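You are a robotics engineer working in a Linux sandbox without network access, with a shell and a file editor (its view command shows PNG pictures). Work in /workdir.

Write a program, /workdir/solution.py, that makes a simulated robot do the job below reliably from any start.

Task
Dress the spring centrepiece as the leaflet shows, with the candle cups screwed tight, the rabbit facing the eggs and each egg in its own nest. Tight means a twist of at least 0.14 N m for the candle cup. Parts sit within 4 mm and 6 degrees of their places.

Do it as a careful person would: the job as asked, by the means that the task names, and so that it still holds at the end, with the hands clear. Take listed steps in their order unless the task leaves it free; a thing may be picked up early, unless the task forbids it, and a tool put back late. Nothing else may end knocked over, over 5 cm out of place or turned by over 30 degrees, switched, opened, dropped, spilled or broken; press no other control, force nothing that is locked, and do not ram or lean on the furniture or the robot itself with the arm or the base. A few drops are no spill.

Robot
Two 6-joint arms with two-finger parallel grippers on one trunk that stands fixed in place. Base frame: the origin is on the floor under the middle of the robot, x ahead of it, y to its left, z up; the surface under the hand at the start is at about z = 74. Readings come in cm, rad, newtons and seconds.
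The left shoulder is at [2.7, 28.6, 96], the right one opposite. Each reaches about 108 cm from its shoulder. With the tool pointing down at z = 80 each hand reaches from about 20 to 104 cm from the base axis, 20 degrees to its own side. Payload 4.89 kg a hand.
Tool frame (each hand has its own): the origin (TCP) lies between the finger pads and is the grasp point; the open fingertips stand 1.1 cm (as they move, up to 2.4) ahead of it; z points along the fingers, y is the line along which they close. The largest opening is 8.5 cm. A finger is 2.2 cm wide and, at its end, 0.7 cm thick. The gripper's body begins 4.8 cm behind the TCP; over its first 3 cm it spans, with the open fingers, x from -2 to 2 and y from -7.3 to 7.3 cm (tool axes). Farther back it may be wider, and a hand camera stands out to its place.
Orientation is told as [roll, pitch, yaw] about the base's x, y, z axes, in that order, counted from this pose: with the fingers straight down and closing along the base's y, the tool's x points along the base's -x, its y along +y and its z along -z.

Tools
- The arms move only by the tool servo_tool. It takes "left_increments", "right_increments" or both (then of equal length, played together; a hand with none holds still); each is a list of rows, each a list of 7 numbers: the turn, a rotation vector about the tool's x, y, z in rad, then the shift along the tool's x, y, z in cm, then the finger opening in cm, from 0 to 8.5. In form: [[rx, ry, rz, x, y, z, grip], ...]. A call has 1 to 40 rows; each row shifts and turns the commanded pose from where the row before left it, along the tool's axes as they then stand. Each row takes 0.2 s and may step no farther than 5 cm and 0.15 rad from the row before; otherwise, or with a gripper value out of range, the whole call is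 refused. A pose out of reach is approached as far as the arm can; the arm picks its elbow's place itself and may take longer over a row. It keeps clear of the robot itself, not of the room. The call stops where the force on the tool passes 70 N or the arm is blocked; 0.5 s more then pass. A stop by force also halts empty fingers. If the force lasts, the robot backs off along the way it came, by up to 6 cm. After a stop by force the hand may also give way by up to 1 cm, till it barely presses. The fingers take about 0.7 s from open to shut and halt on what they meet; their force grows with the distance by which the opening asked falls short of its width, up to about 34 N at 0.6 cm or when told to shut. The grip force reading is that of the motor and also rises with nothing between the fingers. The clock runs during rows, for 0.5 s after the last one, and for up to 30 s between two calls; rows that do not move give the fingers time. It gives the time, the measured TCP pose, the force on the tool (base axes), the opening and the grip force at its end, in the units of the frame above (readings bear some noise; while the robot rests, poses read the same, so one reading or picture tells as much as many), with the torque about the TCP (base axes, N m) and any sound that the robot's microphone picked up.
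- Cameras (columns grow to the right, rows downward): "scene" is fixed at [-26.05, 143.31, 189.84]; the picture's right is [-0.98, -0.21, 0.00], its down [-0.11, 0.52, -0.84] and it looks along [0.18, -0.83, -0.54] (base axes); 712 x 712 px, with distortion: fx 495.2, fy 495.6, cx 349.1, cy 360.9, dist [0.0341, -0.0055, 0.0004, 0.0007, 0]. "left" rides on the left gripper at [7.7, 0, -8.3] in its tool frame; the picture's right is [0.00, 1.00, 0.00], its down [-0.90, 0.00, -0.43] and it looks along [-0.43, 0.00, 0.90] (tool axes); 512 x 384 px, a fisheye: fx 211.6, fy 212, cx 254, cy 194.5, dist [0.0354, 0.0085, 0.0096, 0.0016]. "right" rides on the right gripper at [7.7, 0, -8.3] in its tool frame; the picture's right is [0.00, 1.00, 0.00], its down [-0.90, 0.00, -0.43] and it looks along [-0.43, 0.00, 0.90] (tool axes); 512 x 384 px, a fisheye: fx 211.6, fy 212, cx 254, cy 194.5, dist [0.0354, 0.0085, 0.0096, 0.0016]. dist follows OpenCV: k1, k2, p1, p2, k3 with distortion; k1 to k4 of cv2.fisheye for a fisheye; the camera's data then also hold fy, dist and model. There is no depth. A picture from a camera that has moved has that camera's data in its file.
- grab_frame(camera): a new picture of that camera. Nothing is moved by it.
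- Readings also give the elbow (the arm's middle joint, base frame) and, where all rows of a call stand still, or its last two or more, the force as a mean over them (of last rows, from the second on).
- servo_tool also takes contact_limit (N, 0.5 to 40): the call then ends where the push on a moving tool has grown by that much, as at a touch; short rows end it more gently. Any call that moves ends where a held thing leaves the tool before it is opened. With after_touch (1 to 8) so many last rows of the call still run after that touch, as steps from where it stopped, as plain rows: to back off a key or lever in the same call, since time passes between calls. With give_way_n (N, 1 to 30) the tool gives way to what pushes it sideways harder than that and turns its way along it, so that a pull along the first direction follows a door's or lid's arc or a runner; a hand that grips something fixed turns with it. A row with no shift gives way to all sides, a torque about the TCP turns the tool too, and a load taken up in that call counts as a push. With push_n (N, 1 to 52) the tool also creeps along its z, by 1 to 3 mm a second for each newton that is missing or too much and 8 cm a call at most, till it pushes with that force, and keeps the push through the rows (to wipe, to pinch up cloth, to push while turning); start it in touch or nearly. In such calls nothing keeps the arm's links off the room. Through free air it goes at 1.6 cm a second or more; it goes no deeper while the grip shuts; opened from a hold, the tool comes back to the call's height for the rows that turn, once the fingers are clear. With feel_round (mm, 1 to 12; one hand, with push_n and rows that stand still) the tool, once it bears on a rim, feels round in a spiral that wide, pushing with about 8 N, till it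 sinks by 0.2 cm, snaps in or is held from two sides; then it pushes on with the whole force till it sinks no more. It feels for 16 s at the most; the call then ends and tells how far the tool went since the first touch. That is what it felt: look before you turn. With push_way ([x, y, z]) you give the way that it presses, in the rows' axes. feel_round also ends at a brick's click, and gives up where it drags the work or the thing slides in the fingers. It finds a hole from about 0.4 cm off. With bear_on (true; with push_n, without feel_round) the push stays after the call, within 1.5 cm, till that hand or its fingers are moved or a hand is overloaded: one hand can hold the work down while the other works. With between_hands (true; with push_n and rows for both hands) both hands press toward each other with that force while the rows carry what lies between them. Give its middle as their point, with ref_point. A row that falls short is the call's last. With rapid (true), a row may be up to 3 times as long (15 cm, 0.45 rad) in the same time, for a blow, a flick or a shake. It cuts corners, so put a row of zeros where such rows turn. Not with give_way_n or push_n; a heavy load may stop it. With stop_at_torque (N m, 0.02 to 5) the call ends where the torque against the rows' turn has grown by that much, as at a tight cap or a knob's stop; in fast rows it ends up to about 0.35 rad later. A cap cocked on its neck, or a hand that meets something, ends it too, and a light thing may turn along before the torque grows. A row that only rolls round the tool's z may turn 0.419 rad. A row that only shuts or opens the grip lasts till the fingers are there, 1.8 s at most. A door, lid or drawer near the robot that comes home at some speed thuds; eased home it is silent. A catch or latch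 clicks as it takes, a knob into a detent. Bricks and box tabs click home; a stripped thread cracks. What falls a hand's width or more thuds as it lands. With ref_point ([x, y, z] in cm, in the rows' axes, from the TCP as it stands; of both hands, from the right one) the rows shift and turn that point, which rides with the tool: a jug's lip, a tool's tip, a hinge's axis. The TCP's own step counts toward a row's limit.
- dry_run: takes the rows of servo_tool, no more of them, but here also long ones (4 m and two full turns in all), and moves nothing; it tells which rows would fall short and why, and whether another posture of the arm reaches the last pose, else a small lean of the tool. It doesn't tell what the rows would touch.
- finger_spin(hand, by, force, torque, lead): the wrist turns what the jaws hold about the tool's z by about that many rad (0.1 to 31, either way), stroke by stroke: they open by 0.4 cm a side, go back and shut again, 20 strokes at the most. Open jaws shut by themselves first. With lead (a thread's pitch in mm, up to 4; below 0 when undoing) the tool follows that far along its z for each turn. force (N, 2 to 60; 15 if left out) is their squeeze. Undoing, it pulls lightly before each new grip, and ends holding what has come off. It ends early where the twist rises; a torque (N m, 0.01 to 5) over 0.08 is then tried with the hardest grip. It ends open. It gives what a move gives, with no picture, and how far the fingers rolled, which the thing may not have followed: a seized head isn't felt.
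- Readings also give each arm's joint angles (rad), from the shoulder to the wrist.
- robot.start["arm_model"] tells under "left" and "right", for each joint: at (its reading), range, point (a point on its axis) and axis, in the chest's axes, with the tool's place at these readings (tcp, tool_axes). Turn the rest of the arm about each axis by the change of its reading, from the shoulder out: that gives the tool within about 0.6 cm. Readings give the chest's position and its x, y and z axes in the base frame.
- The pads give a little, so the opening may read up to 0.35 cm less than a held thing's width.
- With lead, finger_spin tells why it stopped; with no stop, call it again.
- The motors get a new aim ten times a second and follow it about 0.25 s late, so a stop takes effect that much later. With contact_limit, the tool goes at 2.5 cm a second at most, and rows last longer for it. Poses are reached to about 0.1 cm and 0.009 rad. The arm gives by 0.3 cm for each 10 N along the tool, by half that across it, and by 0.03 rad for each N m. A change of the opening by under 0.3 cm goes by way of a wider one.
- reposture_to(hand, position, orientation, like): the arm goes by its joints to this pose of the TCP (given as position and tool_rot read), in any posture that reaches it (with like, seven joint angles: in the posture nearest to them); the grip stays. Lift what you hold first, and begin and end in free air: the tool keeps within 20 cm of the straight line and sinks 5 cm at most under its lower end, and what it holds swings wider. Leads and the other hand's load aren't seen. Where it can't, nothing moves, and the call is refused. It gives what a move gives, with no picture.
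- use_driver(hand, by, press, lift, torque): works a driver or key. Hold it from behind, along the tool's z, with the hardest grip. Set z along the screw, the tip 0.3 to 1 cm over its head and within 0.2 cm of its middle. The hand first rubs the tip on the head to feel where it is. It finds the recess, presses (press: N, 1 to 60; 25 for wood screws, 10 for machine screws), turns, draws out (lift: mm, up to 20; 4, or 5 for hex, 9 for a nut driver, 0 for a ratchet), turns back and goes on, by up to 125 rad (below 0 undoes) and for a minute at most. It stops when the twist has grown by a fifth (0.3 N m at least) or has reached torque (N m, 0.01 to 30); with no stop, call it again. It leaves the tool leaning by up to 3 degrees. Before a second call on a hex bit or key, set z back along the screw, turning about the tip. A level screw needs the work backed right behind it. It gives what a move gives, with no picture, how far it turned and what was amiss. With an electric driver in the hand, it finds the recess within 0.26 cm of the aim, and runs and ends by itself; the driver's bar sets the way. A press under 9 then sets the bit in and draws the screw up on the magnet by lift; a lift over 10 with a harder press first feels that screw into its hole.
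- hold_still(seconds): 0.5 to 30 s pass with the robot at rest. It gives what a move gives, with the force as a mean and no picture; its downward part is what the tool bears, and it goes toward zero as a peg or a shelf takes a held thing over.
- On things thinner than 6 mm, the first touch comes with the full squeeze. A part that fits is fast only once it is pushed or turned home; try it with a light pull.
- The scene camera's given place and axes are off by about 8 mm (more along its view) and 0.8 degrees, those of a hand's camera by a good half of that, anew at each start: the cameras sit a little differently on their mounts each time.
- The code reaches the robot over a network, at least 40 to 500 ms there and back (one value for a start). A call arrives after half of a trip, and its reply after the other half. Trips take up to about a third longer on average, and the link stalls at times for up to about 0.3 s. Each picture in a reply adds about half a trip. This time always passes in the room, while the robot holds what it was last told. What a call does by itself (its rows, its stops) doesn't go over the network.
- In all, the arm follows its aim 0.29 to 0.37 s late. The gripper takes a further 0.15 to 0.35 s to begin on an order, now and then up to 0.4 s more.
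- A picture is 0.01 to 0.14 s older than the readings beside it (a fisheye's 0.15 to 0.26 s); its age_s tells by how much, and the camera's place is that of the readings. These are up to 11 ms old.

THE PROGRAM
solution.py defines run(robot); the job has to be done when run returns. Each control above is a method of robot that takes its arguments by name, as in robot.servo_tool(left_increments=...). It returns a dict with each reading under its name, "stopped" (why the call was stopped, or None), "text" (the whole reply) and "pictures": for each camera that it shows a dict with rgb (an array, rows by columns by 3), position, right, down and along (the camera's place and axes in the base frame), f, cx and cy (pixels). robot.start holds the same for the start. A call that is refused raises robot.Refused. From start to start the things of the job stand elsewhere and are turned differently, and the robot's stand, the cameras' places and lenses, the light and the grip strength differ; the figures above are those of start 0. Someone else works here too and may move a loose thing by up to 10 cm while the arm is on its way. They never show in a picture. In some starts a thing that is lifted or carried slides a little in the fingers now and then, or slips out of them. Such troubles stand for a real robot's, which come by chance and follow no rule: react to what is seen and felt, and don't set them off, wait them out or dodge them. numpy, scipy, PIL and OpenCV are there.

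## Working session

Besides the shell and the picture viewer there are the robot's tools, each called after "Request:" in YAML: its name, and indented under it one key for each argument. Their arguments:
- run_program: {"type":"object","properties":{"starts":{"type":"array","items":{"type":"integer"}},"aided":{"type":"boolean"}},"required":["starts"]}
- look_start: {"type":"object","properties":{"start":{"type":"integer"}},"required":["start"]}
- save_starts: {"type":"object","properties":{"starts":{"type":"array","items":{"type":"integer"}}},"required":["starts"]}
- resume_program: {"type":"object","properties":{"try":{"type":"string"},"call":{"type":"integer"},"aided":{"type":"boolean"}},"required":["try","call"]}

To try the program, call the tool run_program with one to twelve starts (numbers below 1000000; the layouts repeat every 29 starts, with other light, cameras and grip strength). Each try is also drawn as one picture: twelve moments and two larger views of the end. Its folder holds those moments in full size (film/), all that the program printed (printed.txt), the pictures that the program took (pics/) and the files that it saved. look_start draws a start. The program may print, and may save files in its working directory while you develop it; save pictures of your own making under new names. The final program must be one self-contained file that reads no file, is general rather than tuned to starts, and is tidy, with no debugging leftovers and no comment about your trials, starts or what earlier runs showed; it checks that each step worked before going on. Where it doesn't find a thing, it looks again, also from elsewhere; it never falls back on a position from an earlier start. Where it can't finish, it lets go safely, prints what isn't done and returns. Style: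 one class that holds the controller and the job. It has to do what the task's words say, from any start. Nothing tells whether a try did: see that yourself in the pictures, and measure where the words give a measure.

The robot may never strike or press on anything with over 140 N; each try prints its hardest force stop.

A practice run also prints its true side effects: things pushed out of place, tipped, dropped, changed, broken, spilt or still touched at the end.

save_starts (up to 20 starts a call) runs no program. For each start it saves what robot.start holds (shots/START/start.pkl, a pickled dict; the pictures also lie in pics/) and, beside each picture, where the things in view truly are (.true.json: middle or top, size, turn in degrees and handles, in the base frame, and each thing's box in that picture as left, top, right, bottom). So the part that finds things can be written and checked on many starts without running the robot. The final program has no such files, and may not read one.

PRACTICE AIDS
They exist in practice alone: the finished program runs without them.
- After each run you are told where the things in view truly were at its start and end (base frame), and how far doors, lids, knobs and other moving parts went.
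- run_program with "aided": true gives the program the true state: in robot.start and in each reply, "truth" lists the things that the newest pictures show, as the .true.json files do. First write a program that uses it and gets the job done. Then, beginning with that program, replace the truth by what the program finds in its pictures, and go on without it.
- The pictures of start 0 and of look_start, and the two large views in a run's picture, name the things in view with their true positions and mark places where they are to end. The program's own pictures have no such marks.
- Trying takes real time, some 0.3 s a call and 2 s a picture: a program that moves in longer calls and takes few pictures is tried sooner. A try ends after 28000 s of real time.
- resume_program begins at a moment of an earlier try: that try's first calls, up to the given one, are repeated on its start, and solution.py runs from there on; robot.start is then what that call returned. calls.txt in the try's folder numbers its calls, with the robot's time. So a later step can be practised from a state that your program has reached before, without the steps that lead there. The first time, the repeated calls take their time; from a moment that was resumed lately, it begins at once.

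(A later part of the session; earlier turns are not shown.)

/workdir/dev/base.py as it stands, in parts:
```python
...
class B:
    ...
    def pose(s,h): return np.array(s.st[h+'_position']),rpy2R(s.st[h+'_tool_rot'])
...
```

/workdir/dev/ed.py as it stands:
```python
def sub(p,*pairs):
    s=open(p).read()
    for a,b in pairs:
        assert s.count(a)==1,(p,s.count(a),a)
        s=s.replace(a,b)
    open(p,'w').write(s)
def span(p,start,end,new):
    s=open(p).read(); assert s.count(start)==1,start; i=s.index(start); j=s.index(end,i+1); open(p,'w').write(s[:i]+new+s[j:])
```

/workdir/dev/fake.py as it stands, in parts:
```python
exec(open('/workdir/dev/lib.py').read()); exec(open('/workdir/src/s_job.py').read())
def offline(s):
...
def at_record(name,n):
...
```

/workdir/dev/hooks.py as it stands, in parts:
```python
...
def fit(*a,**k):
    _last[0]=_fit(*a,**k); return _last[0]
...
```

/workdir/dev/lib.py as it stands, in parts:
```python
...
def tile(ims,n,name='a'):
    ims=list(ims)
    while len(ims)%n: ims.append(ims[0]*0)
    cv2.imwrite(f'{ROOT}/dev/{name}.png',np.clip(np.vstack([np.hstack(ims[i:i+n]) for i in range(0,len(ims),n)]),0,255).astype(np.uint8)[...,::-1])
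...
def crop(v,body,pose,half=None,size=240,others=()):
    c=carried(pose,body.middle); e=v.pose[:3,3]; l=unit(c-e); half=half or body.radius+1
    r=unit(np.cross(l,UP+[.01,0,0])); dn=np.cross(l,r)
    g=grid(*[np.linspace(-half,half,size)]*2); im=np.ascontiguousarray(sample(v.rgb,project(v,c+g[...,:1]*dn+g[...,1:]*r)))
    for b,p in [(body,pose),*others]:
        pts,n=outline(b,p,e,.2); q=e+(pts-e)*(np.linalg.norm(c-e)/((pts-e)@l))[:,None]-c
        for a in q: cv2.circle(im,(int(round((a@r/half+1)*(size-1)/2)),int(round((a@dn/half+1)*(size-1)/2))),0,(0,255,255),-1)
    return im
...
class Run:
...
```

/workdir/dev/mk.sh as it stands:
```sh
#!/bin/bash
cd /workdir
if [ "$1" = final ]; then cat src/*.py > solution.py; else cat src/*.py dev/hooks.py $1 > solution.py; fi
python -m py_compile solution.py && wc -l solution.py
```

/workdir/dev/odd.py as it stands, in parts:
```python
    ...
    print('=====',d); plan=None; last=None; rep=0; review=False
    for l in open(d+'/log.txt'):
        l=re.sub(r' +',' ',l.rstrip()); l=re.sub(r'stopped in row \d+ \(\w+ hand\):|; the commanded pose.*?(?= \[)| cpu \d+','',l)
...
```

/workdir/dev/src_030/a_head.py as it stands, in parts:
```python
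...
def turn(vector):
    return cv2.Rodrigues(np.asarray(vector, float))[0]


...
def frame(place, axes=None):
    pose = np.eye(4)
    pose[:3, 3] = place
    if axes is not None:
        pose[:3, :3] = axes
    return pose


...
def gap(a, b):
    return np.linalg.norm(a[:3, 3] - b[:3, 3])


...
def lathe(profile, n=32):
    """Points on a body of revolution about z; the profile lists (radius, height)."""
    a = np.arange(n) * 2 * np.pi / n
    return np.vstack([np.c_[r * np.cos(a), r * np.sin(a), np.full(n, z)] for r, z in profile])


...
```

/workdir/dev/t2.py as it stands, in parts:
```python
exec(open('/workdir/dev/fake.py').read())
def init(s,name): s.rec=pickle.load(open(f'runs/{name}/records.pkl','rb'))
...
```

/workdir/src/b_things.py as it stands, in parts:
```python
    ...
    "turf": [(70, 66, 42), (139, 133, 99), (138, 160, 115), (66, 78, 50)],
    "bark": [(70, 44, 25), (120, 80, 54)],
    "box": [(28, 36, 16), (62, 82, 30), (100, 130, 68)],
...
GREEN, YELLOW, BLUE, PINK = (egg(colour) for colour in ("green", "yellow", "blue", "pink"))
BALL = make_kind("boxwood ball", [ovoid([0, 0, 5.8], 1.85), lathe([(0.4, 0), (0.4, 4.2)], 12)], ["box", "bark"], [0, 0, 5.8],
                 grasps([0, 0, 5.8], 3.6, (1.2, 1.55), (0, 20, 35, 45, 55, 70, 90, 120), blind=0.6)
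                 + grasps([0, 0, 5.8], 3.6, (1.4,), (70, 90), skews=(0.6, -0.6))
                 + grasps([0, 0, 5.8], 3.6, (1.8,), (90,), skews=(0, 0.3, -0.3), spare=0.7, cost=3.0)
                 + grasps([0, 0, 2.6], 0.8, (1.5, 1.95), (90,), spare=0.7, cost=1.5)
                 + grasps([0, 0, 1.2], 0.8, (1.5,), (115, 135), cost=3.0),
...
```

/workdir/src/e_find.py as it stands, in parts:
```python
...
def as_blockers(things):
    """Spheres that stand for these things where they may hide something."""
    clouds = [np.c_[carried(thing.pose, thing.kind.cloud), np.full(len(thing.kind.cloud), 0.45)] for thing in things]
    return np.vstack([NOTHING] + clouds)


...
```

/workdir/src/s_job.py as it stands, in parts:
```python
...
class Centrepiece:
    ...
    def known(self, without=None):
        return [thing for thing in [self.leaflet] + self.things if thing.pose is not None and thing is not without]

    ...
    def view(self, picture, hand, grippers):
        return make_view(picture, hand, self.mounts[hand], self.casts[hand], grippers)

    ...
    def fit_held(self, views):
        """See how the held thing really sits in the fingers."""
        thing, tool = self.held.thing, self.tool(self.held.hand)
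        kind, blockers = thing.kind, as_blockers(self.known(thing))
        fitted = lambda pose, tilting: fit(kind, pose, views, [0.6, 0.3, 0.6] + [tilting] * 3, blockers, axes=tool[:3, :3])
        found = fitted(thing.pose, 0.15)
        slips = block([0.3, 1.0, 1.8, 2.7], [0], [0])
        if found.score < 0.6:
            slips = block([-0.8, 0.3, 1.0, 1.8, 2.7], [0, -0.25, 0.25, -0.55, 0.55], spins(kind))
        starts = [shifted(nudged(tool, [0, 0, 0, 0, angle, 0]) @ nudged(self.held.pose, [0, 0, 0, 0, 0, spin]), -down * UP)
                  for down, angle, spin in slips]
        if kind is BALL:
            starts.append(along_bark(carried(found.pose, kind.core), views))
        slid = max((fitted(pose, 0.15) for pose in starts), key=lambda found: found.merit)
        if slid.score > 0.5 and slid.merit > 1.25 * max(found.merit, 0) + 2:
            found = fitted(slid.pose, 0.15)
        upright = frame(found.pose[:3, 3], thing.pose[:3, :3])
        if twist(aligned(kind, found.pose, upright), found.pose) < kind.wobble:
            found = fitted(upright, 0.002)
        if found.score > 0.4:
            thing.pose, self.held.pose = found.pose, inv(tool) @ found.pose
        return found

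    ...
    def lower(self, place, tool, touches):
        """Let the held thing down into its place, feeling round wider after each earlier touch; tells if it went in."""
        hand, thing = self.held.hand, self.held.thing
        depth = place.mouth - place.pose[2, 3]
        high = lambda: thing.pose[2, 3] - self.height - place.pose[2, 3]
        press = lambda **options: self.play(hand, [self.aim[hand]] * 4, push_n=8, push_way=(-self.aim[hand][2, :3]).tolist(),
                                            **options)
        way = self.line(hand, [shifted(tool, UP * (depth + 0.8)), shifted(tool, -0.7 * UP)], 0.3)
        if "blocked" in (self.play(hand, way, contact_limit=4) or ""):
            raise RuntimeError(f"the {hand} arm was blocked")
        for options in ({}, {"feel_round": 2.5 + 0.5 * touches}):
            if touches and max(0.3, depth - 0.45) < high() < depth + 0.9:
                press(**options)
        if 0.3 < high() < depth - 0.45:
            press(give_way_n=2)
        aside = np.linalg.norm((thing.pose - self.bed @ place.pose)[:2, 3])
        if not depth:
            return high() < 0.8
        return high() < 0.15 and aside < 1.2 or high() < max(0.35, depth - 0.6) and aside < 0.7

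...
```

View /workdir/dev/a.png

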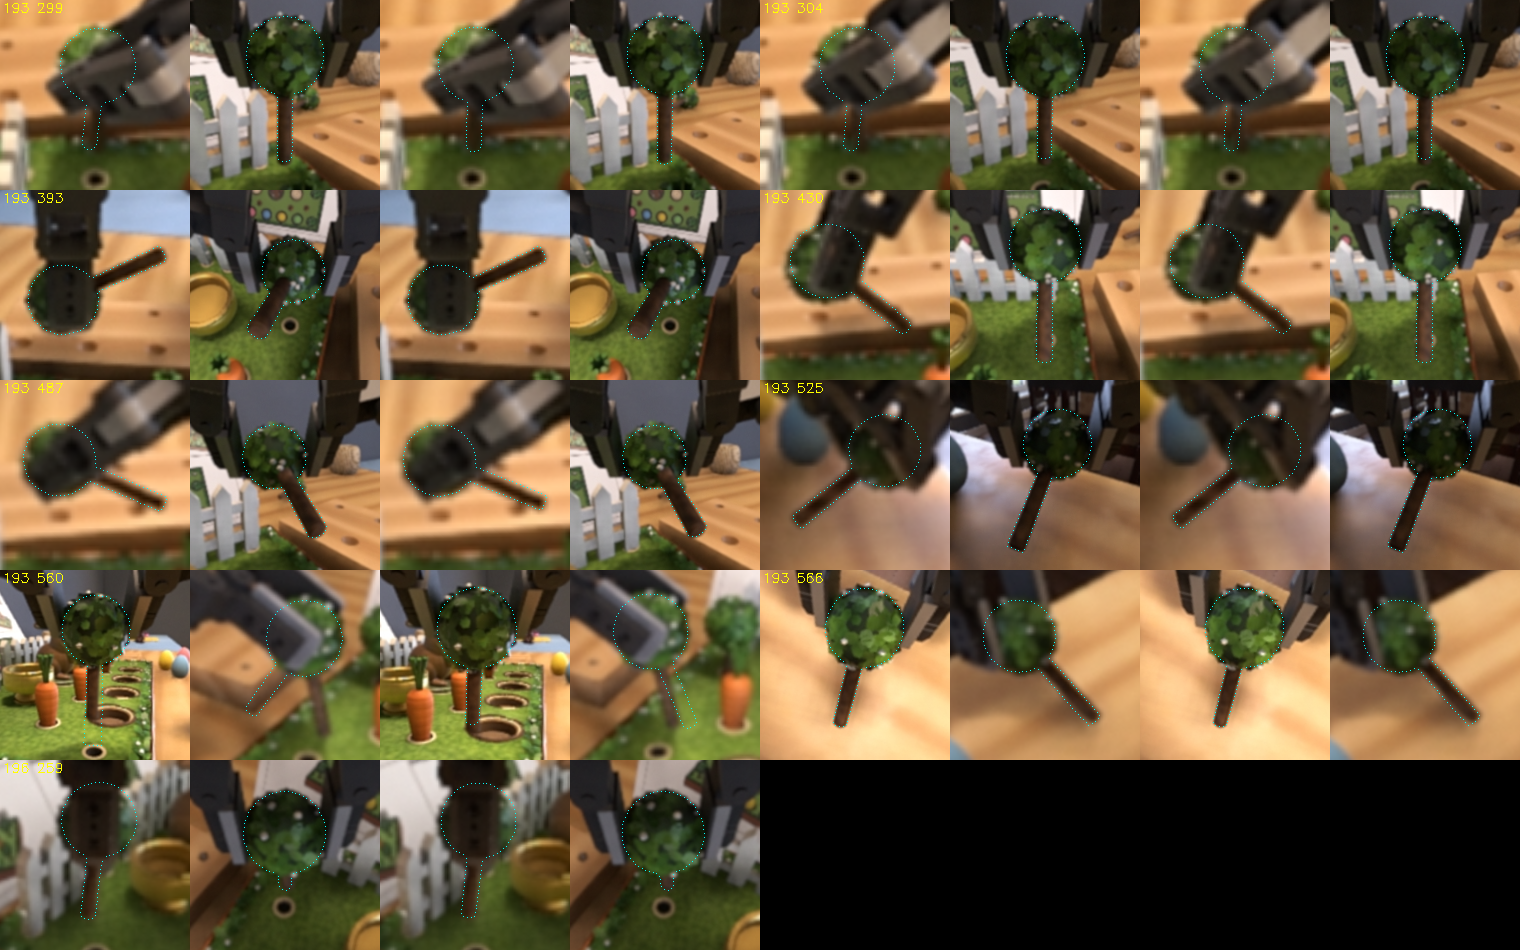

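```bash
cd /workdir && python - <<'EOF'
exec(open('dev/ed.py').read())
sub('src/b_things.py',('"bark": [(70, 44, 25)','"bark": [(42, 30, 16), (70, 44, 25)'))
EOF
cat > /tmp/t7.py <<'EOF'
exec(open('/workdir/dev/fake.py').read())
ims=[]; S=[]
for name in sys.argv[2:]:
    R=Run(name); recs=[r for r in R.rec if r['held']=='boxwood ball']
    log=open(R.dir+'/log.txt').read().split('\n')
    pairs=[(a['n'],b['n']) for a,b in zip(recs,recs[1:]) if b['n']==a['n']+1 and a['hand']!=b['hand']]
    for a,b in pairs:
        c=at_record(name,a); vs=[R.view(a),R.view(b)]; p0=c.held.thing.pose; f=c.fit_held(vs)
        tool=c.tool(c.held.hand); bl=as_blockers(c.known(c.held.thing))
        st=[f.pose@frame(BALL.core,turn(t))@frame(-BALL.core) for t in lathe([(.1,0),(.22,0)],6)]
        g=max((fit(BALL,p,vs,[.6,.3,.6,.15,.15,.15],bl,reach=.3,axes=tool[:3,:3]) for p in st),key=lambda f:f.merit)
        d=gap(f.pose,g.pose); S.append([f.score,g.score,d])
        if d>.15:
            i=[k for k,l in enumerate(log) if l.startswith('[%d '%b)]
            print(name,a,'%.2f %.2f  %.1f %.1f'%(f.score,g.score,f.merit,g.merit),f.pose[:3,3]-p0[:3,3],g.pose[:3,3]-p0[:3,3],[l[11:50] for l in log[i[0]+1:i[0]+5] if 'lower' in l][:1] if i else '')
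            k=[crop(v,BALL,x.pose,size=190) for x in (f,g) for v in vs]; cv2.putText(k[0],'%s %d'%(name[-3:],a),(2,12),0,.45,(255,255,0),1); ims+=k
print(len(S),np.mean(S,0)); tile(ims[:56],8,sys.argv[1])
EOF
(python /tmp/t7.py a 032_start193 032_start196 032_start176 032_start191 032_start190 032_start199 032_start198 > /tmp/o1 2>&1 &  python /tmp/t7.py b 030_start173 030_start176 025_start144 030_start182 025_start130 > /tmp/o2 2>&1; wait); cat /tmp/o1 /tmp/o2
```

```text
032_start193 277 0.73 0.56  27.3 17.4 [-0.21 -0.07  0.05] [-0.09 -0.58  0.07] [' lower FAILED [-0.02  0.07  1.7 ] [0.0,']
032_start193 282 0.74 0.53  28.6 15.5 [0.01 0.01 0.02] [-0.04  0.29  0.02] [' lower True [ 0.06 -0.04  0.12] [0.8, -']
032_start193 299 0.80 0.77  31.7 27.1 [-0.28  0.17  0.1 ] [ 0.68 -0.42  0.2 ] [' lower FAILED [-0.03 -0.    1.85] [0.6,']
032_start193 304 0.73 0.80  23.6 29.2 [ 0.06 -0.03  0.04] [-0.45  0.24  0.06] [' lower FAILED [ 0.05 -0.18  1.75] [1.7,']
032_start193 311 0.75 0.87  25.4 32.8 [ 0.06 -0.07  0.01] [-1.04  0.54  0.16] [' lower True [-0.02  0.08  1.22] [2.0, 0']
032_start193 393 0.79 0.60  34.1 22.0 [-4.66 -0.09  8.16] [-4.67  0.46  8.24] ['  lower True [ 0.01 -0.05 -0.65] [0.5, ']
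032_start193 430 0.74 0.74  35.9 35.5 [-3.94  0.11  1.58] [-4.07  0.11  1.73] ['  lower FAILED [-0.07 -0.06  2.08] [-1.']
032_start193 435 0.74 0.68  34.8 29.1 [-0.14 -0.01  0.18] [-0.6  -0.08  0.64] ['  lower FAILED [-0.07 -0.06  2.08] [-1.']
032_start193 440 0.73 0.66  33.7 28.0 [-0.09 -0.02  0.15] [-0.6  -0.08  0.73] ['  lower FAILED [-0.03 -0.04  2.18] [1.2']
032_start193 445 0.78 0.66  38.0 28.3 [-0.09 -0.01  0.1 ] [ 0.32  0.02 -0.26] ['  lower FAILED [-0.04  0.02  2.23] [1.2']
032_start193 450 0.76 0.70  37.0 31.8 [-0.01 -0.01  0.03] [-0.51 -0.06  0.59] ['  lower FAILED [ 0.01 -0.04  2.22] [0.4']
032_start193 455 0.76 0.68  35.5 29.6 [ 0.01 -0.    0.  ] [-0.5  -0.05  0.58] ['  lower FAILED [0.02 0.08 2.22] [0.7, 0']
032_start193 460 0.78 0.70  38.5 31.6 [ 0.01  0.01 -0.03] [-0.72 -0.11  0.76] ['  lower FAILED [-0.05 -0.06  2.16] [0.2']
032_start193 487 0.79 0.71  29.4 26.0 [-4.81  1.07  3.69] [-4.75  0.77  3.22] ['  lower True [ 0.02 -0.04 -0.72] [-0.3,']
032_start193 525 0.73 0.73  36.0 36.2 [-0.16 -2.05 -3.  ] [-0.22 -2.13 -3.12] ['  lower True [0.08 0.   0.18] [0.0, -0.']
032_start193 542 0.78 0.75  34.0 31.0 [-0.14 -0.    0.07] [-0.36  0.11  0.08] ['  lower True [ 0.08 -0.01  0.09] [-1.0,']
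032_start193 560 0.57 0.57  21.0 22.6 [ 0.54 -1.51 -0.22] [ 0.25 -0.74 -0.46] []
032_start193 591 0.67 0.58  27.9 21.8 [-0.05  0.17 -0.01] [-0.11  0.53 -0.02] ['  lower FAILED [ 0.04 -0.07  1.55] [-1.']
032_start193 596 0.66 0.58  27.8 22.4 [ 0.03 -0.03  0.02] [-0.04  0.38 -0.  ] ['  lower True [ 0.08 -0.    0.06] [-0.7,']
032_start193 612 0.81 0.81  25.7 26.7 [ 0.12 -0.01 -0.51] [ 0.28 -0.1  -1.2 ] ['  lower True [ 0.03 -0.07  0.02] [0.3, ']
032_start193 641 0.69 0.62  29.3 24.5 [-0.22 -0.03  0.05] [-0.37 -0.05  0.07] ['  lower True [0.01 0.02 0.07] [-0.2, -0']
032_start196 259 0.71 0.62  24.3 18.2 [ 0.36 -0.04  0.23] [0.13 0.69 0.31] [' lower True [-0.13  0.09  0.2 ] [-0.2, ']
032_start196 276 0.79 0.67  30.7 24.0 [-0.34  0.07  0.09] [ 0.68 -0.56  0.17] [' lower True [ 0.05 -0.08  0.01] [-0.2, ']
032_start196 311 0.64 0.59  27.0 22.9 [-0.18 -0.14  0.  ] [ 0.08  0.11 -0.01] [' lower True [ 0.02 -0.04  0.07] [-1.1, ']
032_start196 330 0.67 0.58  29.7 23.7 [-0.12 -0.09 -0.04] [-0.12  1.22  0.1 ] [' lower True [0.14 0.02 0.  ] [0.0, 0.3,']
032_start176 272 0.71 0.71  23.6 22.8 [ 0.04  0.01 -0.28] [ 0.36  0.22 -0.25] [' lower True [0.14 0.02 0.17] [-0.6, 0.0']
032_start176 289 0.69 0.63  26.5 22.8 [-0.02  0.03 -0.03] [ 0.22  0.3  -0.03] [' lower FAILED [-0.05  0.05  1.57] [-0.5']
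032_start176 294 0.69 0.63  27.0 23.1 [ 0.   -0.    0.03] [0.26 0.27 0.01] [' lower True [0.11 0.04 0.05] [0.7, 1.1,']
032_start176 312 0.67 0.68  20.0 18.9 [0.02 0.03 0.24] [-0.52 -0.28  0.37] [' lower FAILED [-0.09  0.27  2.04] [-0.2']
032_start176 317 0.70 0.72  20.3 20.5 [-0.02  0.04  0.08] [-0.49 -0.25  0.2 ] 
032_start176 341 0.61 0.54  28.5 22.0 [ 0.03 -0.15 -0.01] [ 0.3  -0.2   0.01] [' lower FAILED [ 0.19 -0.01  1.74] [-0.8']
032_start176 346 0.63 0.56  30.9 22.7 [ 0.02  0.03 -0.03] [ 0.58 -0.13 -0.02] [' lower True [ 0.05 -0.02 -0.01] [0.6, 0']
032_start191 269 0.79 0.70  29.7 24.3 [-0.26 -0.21  0.04] [-0.19 -0.48  0.05] [' lower FAILED [0.04 0.11 1.79] [0.1, 0.']
032_start191 274 0.79 0.63  29.6 19.5 [-0.01  0.   -0.01] [ 0.11 -0.46  0.02] [' lower True [-0.03 -0.02  0.1 ] [-1.2, ']
032_start191 293 0.77 0.71  29.9 24.1 [-0.01 -0.    0.02] [ 0.6  -0.31  0.13] [' lower FAILED [ 0.03 -0.08  1.64] [2.1,']
032_start191 298 0.79 0.70  32.4 25.6 [-0.    0.    0.01] [ 0.5  -0.25  0.06] [' lower True [ 0.03 -0.05  0.14] [1.6, -']
032_start191 317 0.77 0.64  18.5 14.3 [-0.01 -0.17 -0.08] [-0.05 -0.2  -0.28] [' lower True [ 0.12 -0.06 -0.04] [0.2, 1']
032_start191 346 0.67 0.59  28.0 22.4 [-0.14 -0.04 -0.03] [ 0.31  0.25 -0.06] [' lower True [-0.05 -0.08  0.08] [0.2, 1']
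032_start191 364 0.80 0.72  36.3 31.6 [-0.1  -0.1  -0.07] [ 0.03  0.07 -0.06] [' lower FAILED [-0.01 -0.05  1.57] [-0.5']
032_start191 369 0.73 0.72  32.2 31.7 [-0.01 -0.   -0.  ] [-0.4   0.58  0.03] [' lower True [-0.    0.06  0.51] [0.6, -']
032_start190 252 0.72 0.66  28.9 23.8 [-0.11 -0.03  0.03] [0.41 0.26 0.09] [' lower FAILED [0.11 0.06 1.63] [-0.7, 0']
032_start190 257 0.71 0.65  28.8 23.6 [-0.01 -0.    0.01] [0.46 0.28 0.04] [' lower True [0.1  0.04 0.17] [1.5, 0.8,']
032_start190 276 0.73 0.64  28.0 23.0 [-0.06  0.01  0.03] [-1.07  0.55  0.13] [' lower FAILED [ 0.09 -0.09  1.67] [2.2,']
032_start190 281 0.78 0.65  31.5 24.6 [-0.02  0.02  0.02] [-0.4   0.21  0.05] [' lower True [ 0.21 -0.08  0.09] [-0.2, ']
032_start190 300 0.77 0.75  36.3 34.7 [-0.12 -0.11 -0.02] [-0.21 -0.28  0.01] [' lower True [-0.04  0.    0.04] [-0.7, ']
032_start190 317 0.71 0.68  22.3 19.8 [-0.01 -0.2   0.24] [-0.47  0.06  0.39] [' lower FAILED [-0.04 -0.08  1.83] [0.1,']
032_start190 322 0.74 0.70  24.8 21.5 [ 0.    0.05 -0.07] [-0.39  0.24  0.04] [' lower True [-0.03  0.    0.15] [2.5, -']
032_start199 276 0.69 0.58  23.6 17.0 [0.04 0.01 0.07] [-0.05  0.58  0.09] [' lower True [ 0.1  -0.02  0.05] [0.2, -']
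032_start199 293 0.77 0.67  28.3 23.5 [-0.22  0.2  -0.03] [ 0.79 -0.5   0.1 ] [' lower True [ 0.06 -0.08 -0.  ] [0.8, 0']
032_start199 311 0.69 0.56  29.4 18.6 [-0.22  0.03 -0.01] [-0.33 -0.4  -0.01] [' lower True [0.05 0.   0.1 ] [1.7, -0.2']
032_start199 328 0.70 0.74  27.9 31.6 [-0.04 -0.01 -0.13] [-0.39 -0.32 -0.12] [' lower FAILED [ 0.03 -0.06  1.7 ] [0.5,']
032_start199 333 0.69 0.74  27.0 30.3 [-0.05 -0.04  0.05] [-0.38 -0.34  0.05] [' lower True [ 0.23  0.19 -0.  ] [0.1, 0']
032_start198 260 0.72 0.59  30.8 22.2 [-0.28 -0.12  0.07] [0.73 0.4  0.16] [' lower True [-0.05  0.01  0.09] [-0.1, ']
032_start198 277 0.80 0.68  33.2 25.9 [-0.05  0.07  0.03] [0.07 0.6  0.07] [' lower True [ 0.1  -0.01  0.09] [0.2, 1']
032_start198 294 0.68 0.60  26.4 20.8 [-0.06  0.07 -0.03] [-0.15 -0.37 -0.03] [' lower True [ 0.01 -0.07  0.03] [1.0, -']
032_start198 329 0.71 0.55  27.6 17.8 [ 0.03 -0.02  0.01] [0.04 1.22 0.12] [' lower True [ 0.08 -0.01  0.07] [0.5, -']
59 [0.73 0.67 0.57]
030_start173 455 0.64 0.61  22.8 20.9 [4.74 1.62 8.69] [4.72 1.39 8.86] ['  lower True [ 0.07  0.07 -0.87] [-0.1,']
030_start173 498 0.67 0.72  22.4 27.4 [ 0.62  0.09 -0.52] [ 1.    0.46 -0.64] ['  lower True [ 0.05 -0.03 -0.06] [0.1, ']
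030_start173 533 0.67 0.60  23.8 18.7 [ 0.06 -0.01 -0.05] [-0.21 -0.17 -0.04] ['  lower FAILED [0.   0.07 1.65] [1.9, -']
030_start173 538 0.69 0.59  24.9 18.7 [-0.01 -0.01  0.03] [-0.21 -0.17  0.03] ['  lower True [-0.13 -0.14  0.01] [-3.6,']
030_start173 557 0.67 0.62  25.8 23.2 [ 0.09 -0.06  0.04] [-0.27 -0.    0.07] ['  lower FAILED [-0.02  0.07  1.78] [1.6']
030_start173 562 0.68 0.65  26.7 24.4 [-0.06  0.01  0.02] [-0.42  0.08  0.05] ['  lower True [ 0.   -0.09  0.06] [-0.3,']
030_start173 580 0.76 0.76  33.2 34.1 [0.02 0.01 0.04] [ 0.04  0.02 -0.2 ] ['  lower True [-0.02  0.01 -0.  ] [-1.1,']
030_start173 610 0.74 0.71  34.8 32.4 [-0.08 -0.03  0.01] [ 0.03  0.12 -0.01] ['  lower True [0.08 0.   0.05] [-0.2, -0']
030_start173 627 0.74 0.70  37.3 34.9 [-0.16  0.16  0.05] [0.05 0.36 0.04] ['  lower FAILED [-0.01  0.06  1.77] [-1.']
030_start173 632 0.78 0.66  41.6 31.4 [0.06 0.1  0.03] [0.33 0.35 0.04] ['  lower FAILED [ 0.58 -0.63 -0.06] [-3.']
030_start173 638 0.78 0.71  37.9 33.2 [-0.84  0.51  0.19] [-0.61  0.71  0.15] ['  lower FAILED [ 0.   -0.12  1.55] [1.0']
030_start173 644 0.74 0.67  33.6 29.0 [-1.61  0.46  0.35] [-1.44  0.65  0.32] []
030_start173 650 0.72 0.73  31.1 34.3 [ 0.22 -0.14 -0.71] [ 0.39 -0.35 -1.7 ] ['  lower True [ 0.06 -0.04 -0.05] [0.5, ']
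030_start173 675 0.74 0.72  32.9 32.5 [ 0.01 -0.05 -0.03] [ 0.48 -0.11 -0.  ] ['  lower True [0.02 0.   0.12] [-0.5, -0']
030_start176 276 0.75 0.64  24.4 19.3 [-0.12  0.25  0.24] [-0.56  0.69  0.34] [' lower FAILED [0.11 0.17 1.84] [-1.4, 0']
030_start176 281 0.66 0.70  20.0 23.1 [ 0.12 -0.1   0.05] [-0.39  0.44  0.19] [' lower True [ 0.41 -0.34  0.05] [0.2, 0']
030_start176 299 0.73 0.67  29.6 26.4 [-0.14 -0.13 -0.06] [ 0.02  0.04 -0.07] [' lower FAILED [-0.27  0.01  1.85] [0.1,']
030_start176 304 0.71 0.64  28.6 24.3 [-0.09 -0.09 -0.  ] [ 0.22  0.25 -0.  ] [' lower True [-0.02  0.    0.01] [1.0, 0']
030_start176 323 0.64 0.66  18.5 18.6 [0.02 0.01 0.23] [-0.27  0.16  0.28] [' lower True [ 0.05 -0.07  0.3 ] [-0.2, ']
030_start176 342 0.69 0.65  34.9 27.5 [-0.04 -0.18  0.03] [ 1.03 -0.77  0.17] [' lower FAILED [-0.15  0.09  1.74] [1.6,']
030_start176 347 0.64 0.56  30.4 23.1 [-0.03 -0.    0.03] [0.03 0.21 0.02] [' lower FAILED [-0.77 -0.19 -0.09] [9.2,']
030_start176 353 0.62 0.57  23.9 23.5 [ 1.67 -0.41  0.27] [0.81 0.36 0.04] [' lower FAILED [ 0.13 -0.14  1.69] [0.2,']
030_start176 359 0.48 0.62  15.0 23.4 [ 0.11 -0.01 -0.05] [ 1.23 -0.7   0.13] [' lower FAILED [ 0.08 -0.04  1.5 ] [1.9,']
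030_start176 365 0.41 0.51  9.6 16.3 [ 0.17 -0.19 -0.05] [ 0.17 -0.72  0.01] [' lower FAILED [-0.27  0.36  1.39] [-4.3']
030_start176 371 0.40 0.45  8.2 12.1 [ 0.09 -0.08 -0.06] [ 0.06 -0.73 -0.04] [' lower FAILED [-0.04  0.18  1.34] [-0.2']
030_start176 426 0.68 0.61  31.0 25.4 [-0.19  0.09  0.02] [-0.59  0.22  0.07] ['  lower FAILED [ 0.05 -0.06  1.66] [0.5']
030_start176 431 0.70 0.60  32.5 25.0 [-0.01  0.02 -0.01] [ 0.55 -0.14 -0.01] ['  lower True [ 0.05 -0.02  0.1 ] [0.0, ']
025_start144 261 0.76 0.71  23.4 20.8 [ 5.18 -0.06  7.67] [ 5.18 -0.21  7.85] [' lower True [-0.06 -0.05 -0.79] [0.5, -']
025_start144 300 0.74 0.73  20.1 21.9 [-0.05  0.04 -0.21] [-0.06 -0.03 -0.8 ] [' lower True [-0.   -0.03  0.11] [0.3, -']
025_start144 319 0.74 0.59  28.2 18.4 [-0.01  0.03  0.01] [1.07 0.53 0.17] [' lower FAILED [0.04 0.04 1.6 ] [0.2, -0']
025_start144 324 0.72 0.62  27.4 20.1 [-0.09 -0.01  0.02] [0.42 0.23 0.04] [' lower True [ 0.22  0.09 -0.13] [-0.4, ']
025_start144 343 0.73 0.62  29.4 21.5 [-0.06  0.11  0.15] [0.03 0.61 0.18] [' lower True [0.03 0.01 0.14] [0.4, 1.1,']
025_start144 378 0.63 0.63  26.2 25.2 [-0.39 -0.02  0.15] [-0.66 -0.21  0.15] [' lower FAILED [ 0.05 -0.03  1.67] [0.2,']
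025_start144 383 0.66 0.55  26.5 18.7 [-0.05 -0.07 -0.  ] [0.32 0.15 0.02] [' lower True [-0.    0.08 -0.06] [4.6, 1']
025_start144 404 0.64 0.63  29.7 27.9 [-0.42 -0.04 -0.23] [-0.73 -0.13 -0.2 ] [' lower FAILED [0.02 0.18 1.69] [0.5, -0']
025_start144 409 0.67 0.64  32.8 30.3 [-0.2  -0.05  0.1 ] [-0.44 -0.12  0.18] [' lower True [-0.12 -0.    0.02] [0.4, -']
030_start182 270 0.73 0.63  32.1 24.2 [-0.17 -0.09 -0.01] [0.44 0.33 0.07] [' lower True [ 0.03 -0.02  0.09] [0.2, 0']
030_start182 318 0.82 0.72  32.0 28.1 [-0.26  0.08 -0.01] [ 0.89 -0.46  0.04] [' lower FAILED [-0.05 -0.    1.5 ] [1.1,']
030_start182 323 0.81 0.67  32.2 25.3 [ 0.01 -0.02  0.05] [ 1.08 -0.5   0.15] [' lower True [-0.02  0.01  0.03] [0.7, -']
030_start182 343 0.68 0.64  32.2 28.4 [-0.13  0.03 -0.14] [ 0.31  0.06 -0.17] [' lower FAILED [ 0.04 -0.05  1.62] [1.5,']
030_start182 348 0.68 0.65  31.2 28.9 [-0.1  -0.01  0.01] [0.37 0.03 0.01] [' lower True [ 0.17 -0.02  0.42] [-3.0, ']
030_start182 368 0.75 0.71  32.5 29.9 [ 0.1  -0.11 -0.09] [-0.38  0.08 -0.07] [' lower True [ 0.   -0.12  0.02] [-1.1, ']
025_start130 267 0.71 0.57  24.7 18.0 [-0.51 -0.25  0.09] [-0.54  0.96  0.16] [' lower FAILED [-0.    0.04  1.81] [0.3,']
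025_start130 272 0.70 0.58  23.7 18.7 [-0.34 -0.17  0.03] [0.8  0.41 0.17] [' lower True [ 0.04 -0.03  0.11] [-0.4, ']
025_start130 289 0.73 0.68  17.1 15.9 [-0.45  0.09  0.26] [-0.51  1.6   0.57] 
025_start130 297 0.77 0.75  24.0 24.0 [ 0.   -0.04 -0.  ] [-0.1   0.38  0.11] 
025_start130 319 0.72 0.59  16.9 10.5 [-0.07  0.17  0.32] [-0.04 -0.82  0.55] [' lower True [ 0.04 -0.02  0.39] [0.7, -']
025_start130 337 0.58 0.62  15.3 18.1 [-0.15 -0.44 -0.18] [-0.21 -0.6   0.2 ] [' lower True [-0.01  0.04 -0.44] [0.4, 0']
025_start130 368 0.68 0.66  25.6 23.7 [-0.06  0.02  0.01] [-0.43  0.1   0.01] [' lower FAILED [0.13 0.02 1.64] [0.0, -0']
025_start130 373 0.68 0.63  24.9 22.7 [ 0.04 -0.   -0.02] [-0.36  0.07 -0.01] [' lower True [ 0.21 -0.    0.01] [-0.3, ']
59 [0.71 0.66 0.51]
```

View /workdir/dev/a.png

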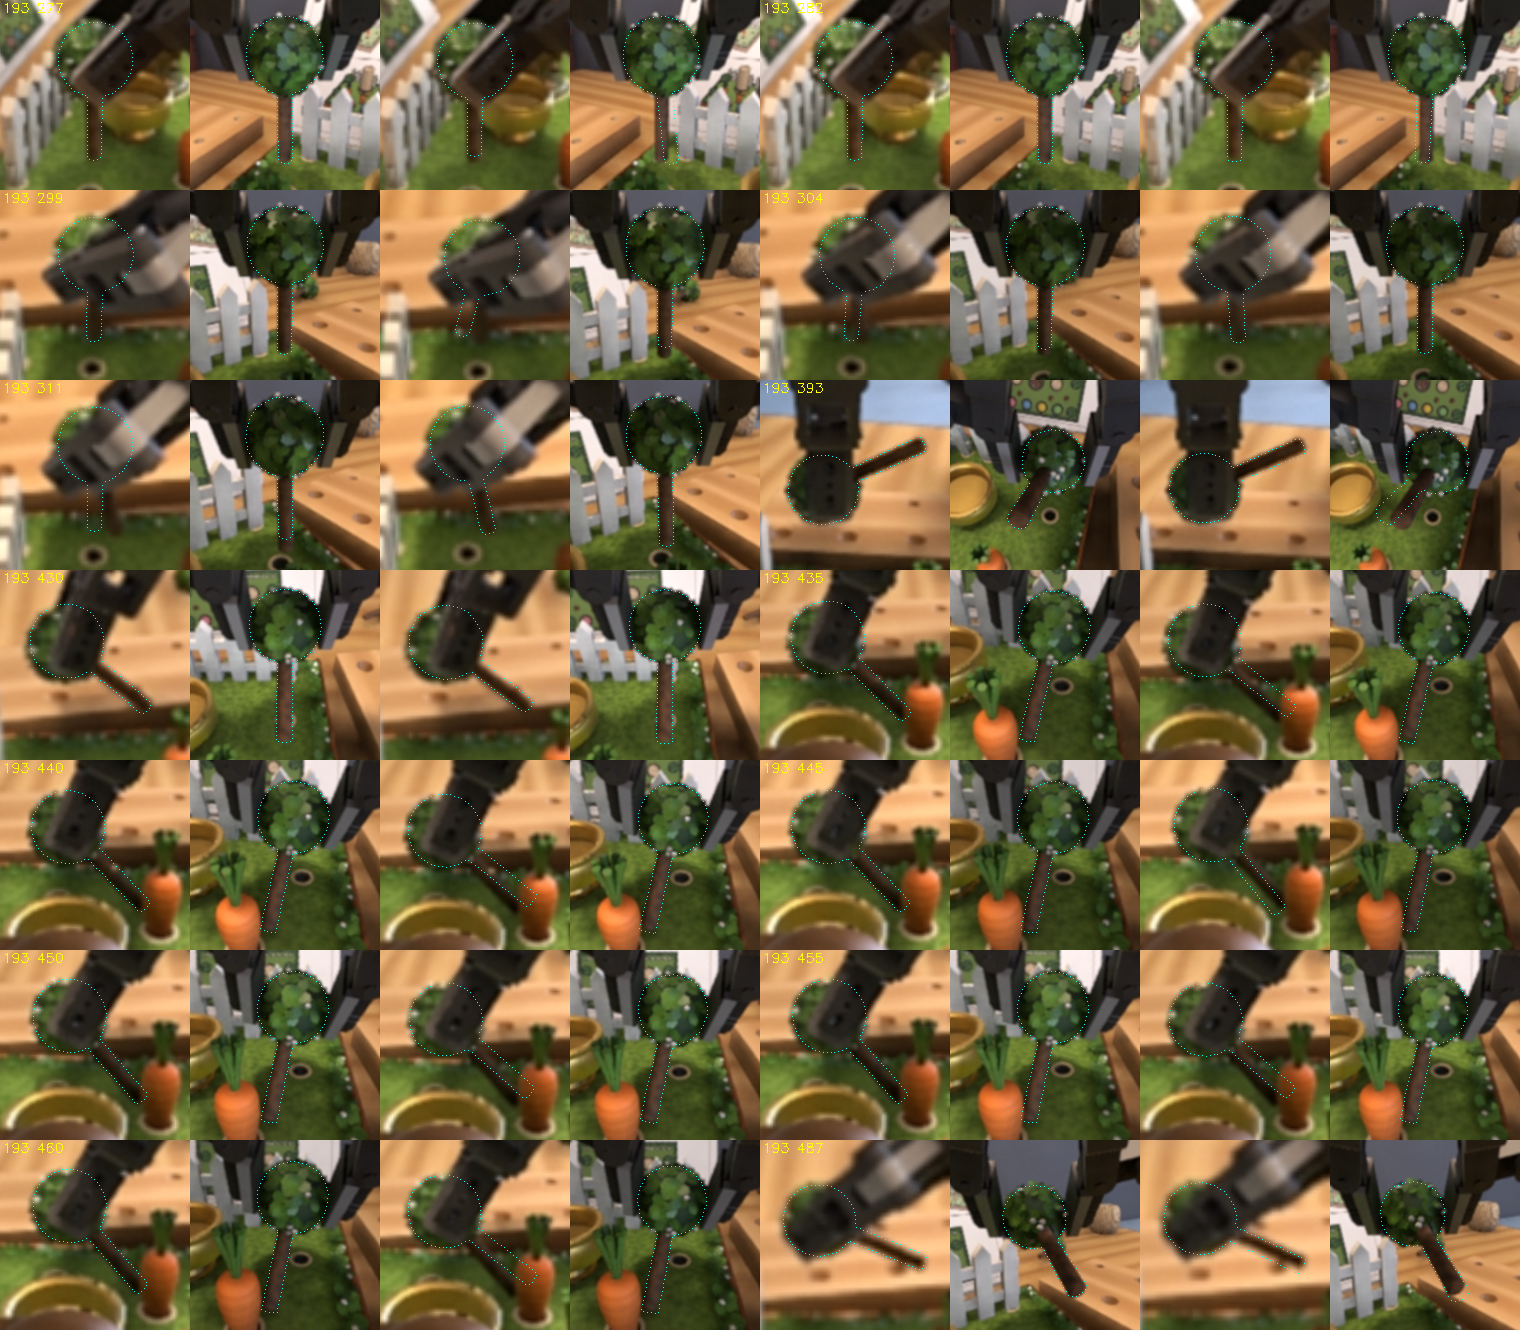

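View /workdir/dev/b.png

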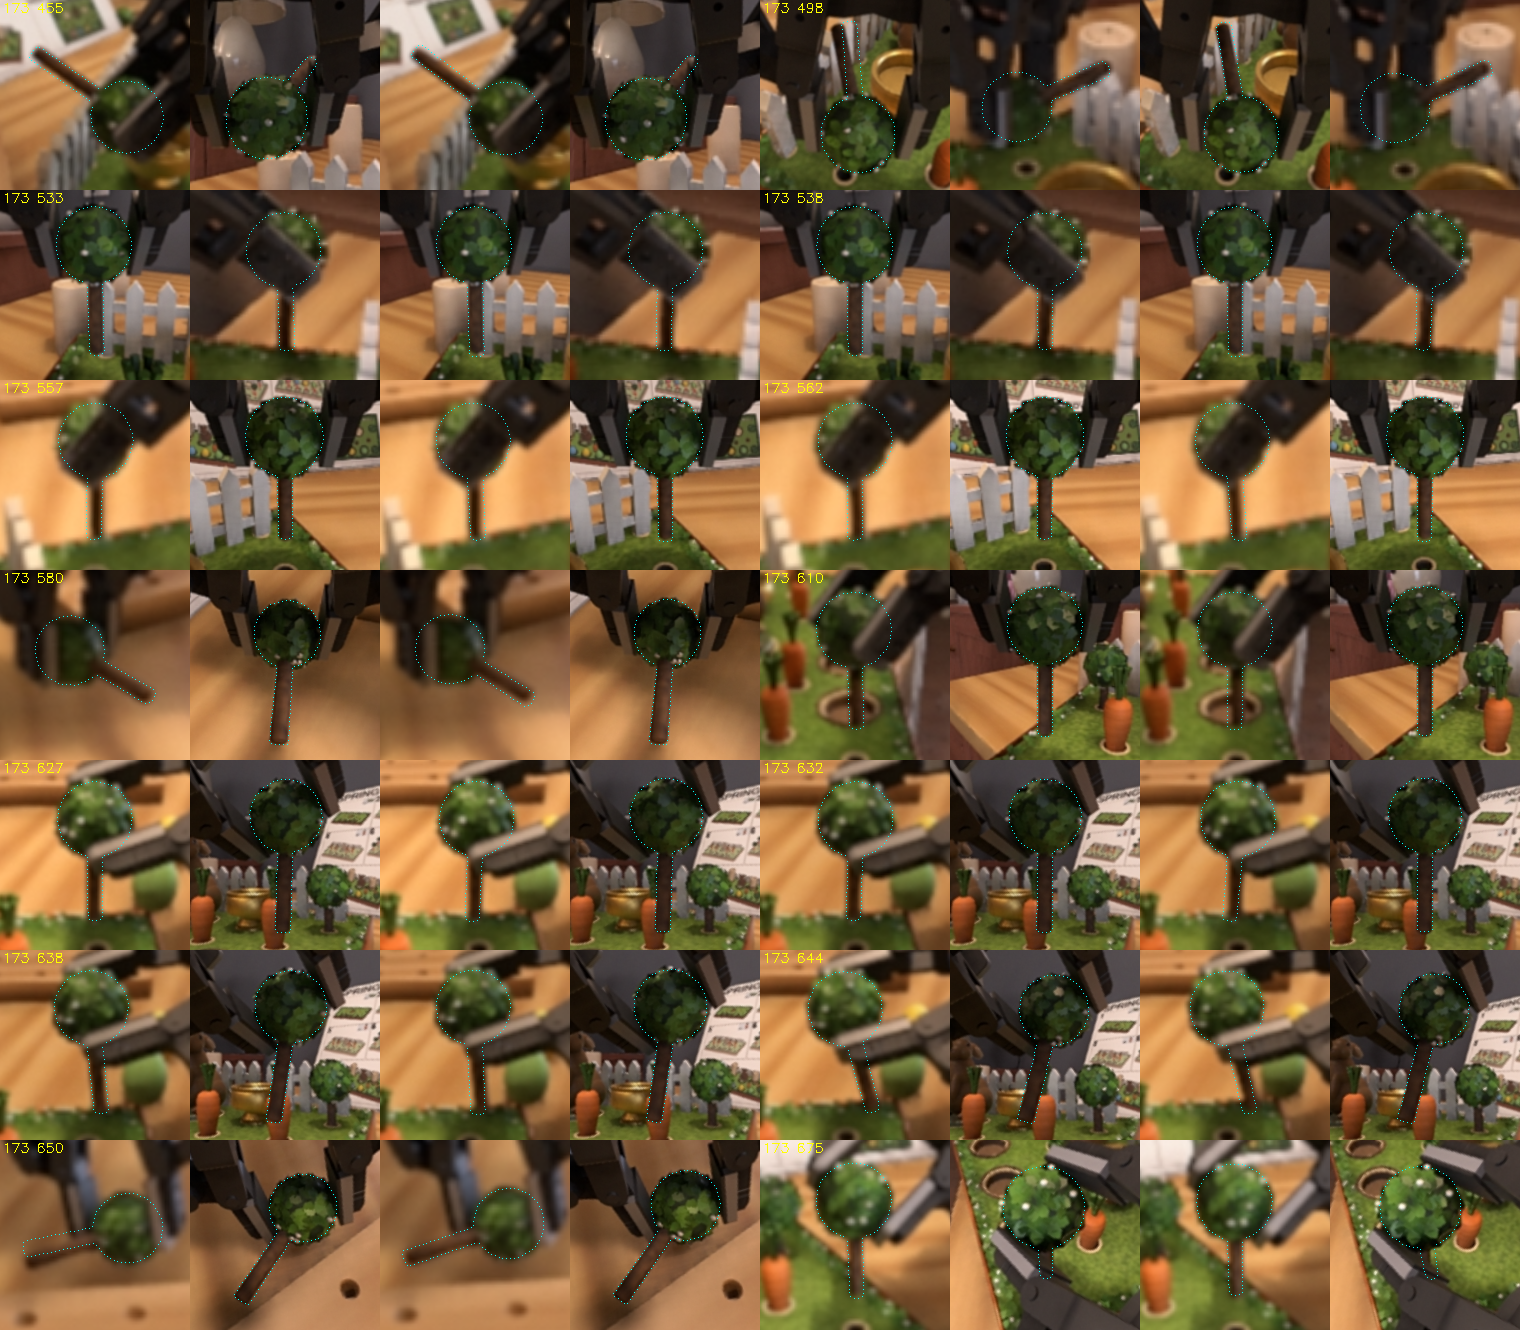

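```bash
cd /workdir && cat > /tmp/e5.py <<'EOF'
exec(open('dev/ed.py').read())
sub('src/s_job.py',('''        fitted = lambda pose, tilting: fit(kind, pose, views, [0.6, 0.3, 0.6] + [tilting] * 3, blockers, axes=tool[:3, :3])
        found = fitted(thing.pose, 0.15)
''','''
        def fitted(pose, tilting=0.15, reach=0.8):
            return fit(kind, pose, views, [0.6, 0.3, 0.6] + [tilting] * 3, blockers, reach=reach, axes=tool[:3, :3])

        found = fitted(thing.pose)
'''),
('''        slid = max((fitted(pose, 0.15) for pose in starts), key=lambda found: found.merit)
''','''        slid = max(map(fitted, starts), key=lambda found: found.merit)
'''),
('''            found = fitted(slid.pose, 0.15)
''','''            found = fitted(slid.pose)
        if kind is BALL:
            # A thin stem can settle its own width off, so start again all round.
            starts = [found.pose @ frame(kind.core, turn(by)) @ frame(-kind.core) for by in lathe([(0.1, 0), (0.22, 0)], 6)]
            swung = max((fitted(pose, reach=0.3) for pose in starts), key=lambda found: found.merit)
            found = fitted(swung.pose, reach=0.3) if swung.merit > found.merit + 1.5 else found
'''),
('high() < max(0.35, depth - 0.6) and aside < 0.7','high() < np.clip(depth - 0.6, 0.35, 0.75) and aside < 0.7'))
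EOF
python /tmp/e5.py; dev/mk.sh; cat dev/regress.py; (timeout 560 python dev/regress.py 032 > /tmp/o1 2>&1 & timeout 560 python dev/regress.py 030 > /tmp/o2 2>&1; wait); cat /tmp/o1 /tmp/o2
```

```text
1966 solution.py
exec(open('/workdir/dev/fake.py').read())
from multiprocessing import Pool
def one(s):
    R=Run(s); vs=[R.view(r['n']) for r in R.rec[:16]]; c=offline(int(s.split('start')[1])%29)
    c.bed=R.rec[16]['bed']; c.height=c.bed[2,3]; vs=[v for v in vs if v.tool[2,3]>96]
    c.table=find_table(vs,c.height); f=find_leaflet(vs,c.bed); c.leaflet.pose=f.pose; c.find_missing(vs,False)
    old=R.view(R.rec[16]['n']).things; out=[]
    for t in c.things:
        if t.pose is None: out.append('MISSING '+t.kind.name); continue
        d=min([np.linalg.norm(carried(o.pose,o.kind.middle)-carried(t.pose,t.kind.middle)) for o in old if o.kind is t.kind],default=99)
        if d>.3: out.append('%s %.1f %s'%(t.kind.name,d,carried(t.pose,t.kind.middle)))
    return s,'%.2f'%f.score,out
for r in Pool(2).imap(one,sorted(os.path.basename(d) for a in sys.argv[1:] for d in glob.glob('runs/'+a+'_*'))): print(*r)
032_start173 0.75 []
032_start176 0.72 []
032_start190 0.72 []
032_start191 0.76 []
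032_start192 0.73 []
032_start193 0.76 ['spool 99.0 [106.91 -62.94  77.5 ]', 'carrot 99.0 [ 86.38 -33.72  78.47]', 'carrot 99.0 [ 70.95 -35.71  78.47]', 'carrot 99.0 [ 81.26 -34.38  78.47]', 'carrot 99.0 [ 76.14 -35.11  78.47]', 'boxwood ball 99.0 [ 81.1  -53.23  75.63]', 'boxwood ball 99.0 [ 68.04 -46.77  75.58]', 'boxwood ball 99.0 [ 98.13 -39.64  75.64]', 'boxwood ball 99.0 [ 66.33 -57.06  75.61]', 'green egg 99.0 [60.75 -5.42 76.35]', 'yellow egg 99.0 [ 63.49 -35.42  76.35]', 'blue egg 99.0 [ 61.17 -28.72  76.35]', 'pink egg 99.0 [ 58.59 -42.81  76.35]', 'fence 99.0 [88.22 18.21 78.7 ]', 'fence 99.0 [82.71 18.   78.7 ]', 'fence 99.0 [77.19 17.8  78.7 ]', 'rabbit 99.0 [81.84 30.95 78.97]', 'tall candle 99.0 [58.62 13.71 79.25]', 'short candle 99.0 [57.2   6.23 77.5 ]', 'candle cup 99.0 [ 58.62 -14.15  75.6 ]', 'candle cup 99.0 [68.11 30.57 75.6 ]']
032_start194 0.78 []
032_start195 0.72 []
032_start196 0.74 []
032_start197 0.74 []
032_start198 0.76 []
032_start199 0.73 []
030_start137 0.74 []
030_start160 0.76 []
030_start161 0.76 []
030_start163 0.74 []
030_start164 0.76 []
030_start165 0.76 []
030_start173 0.75 ['boxwood ball 3.4 [ 79.43 -39.38  76.85]']
030_start175 0.77 []
030_start176 0.71 []
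030_start181 0.75 []
030_start182 0.76 []
030_start186 0.77 []
```

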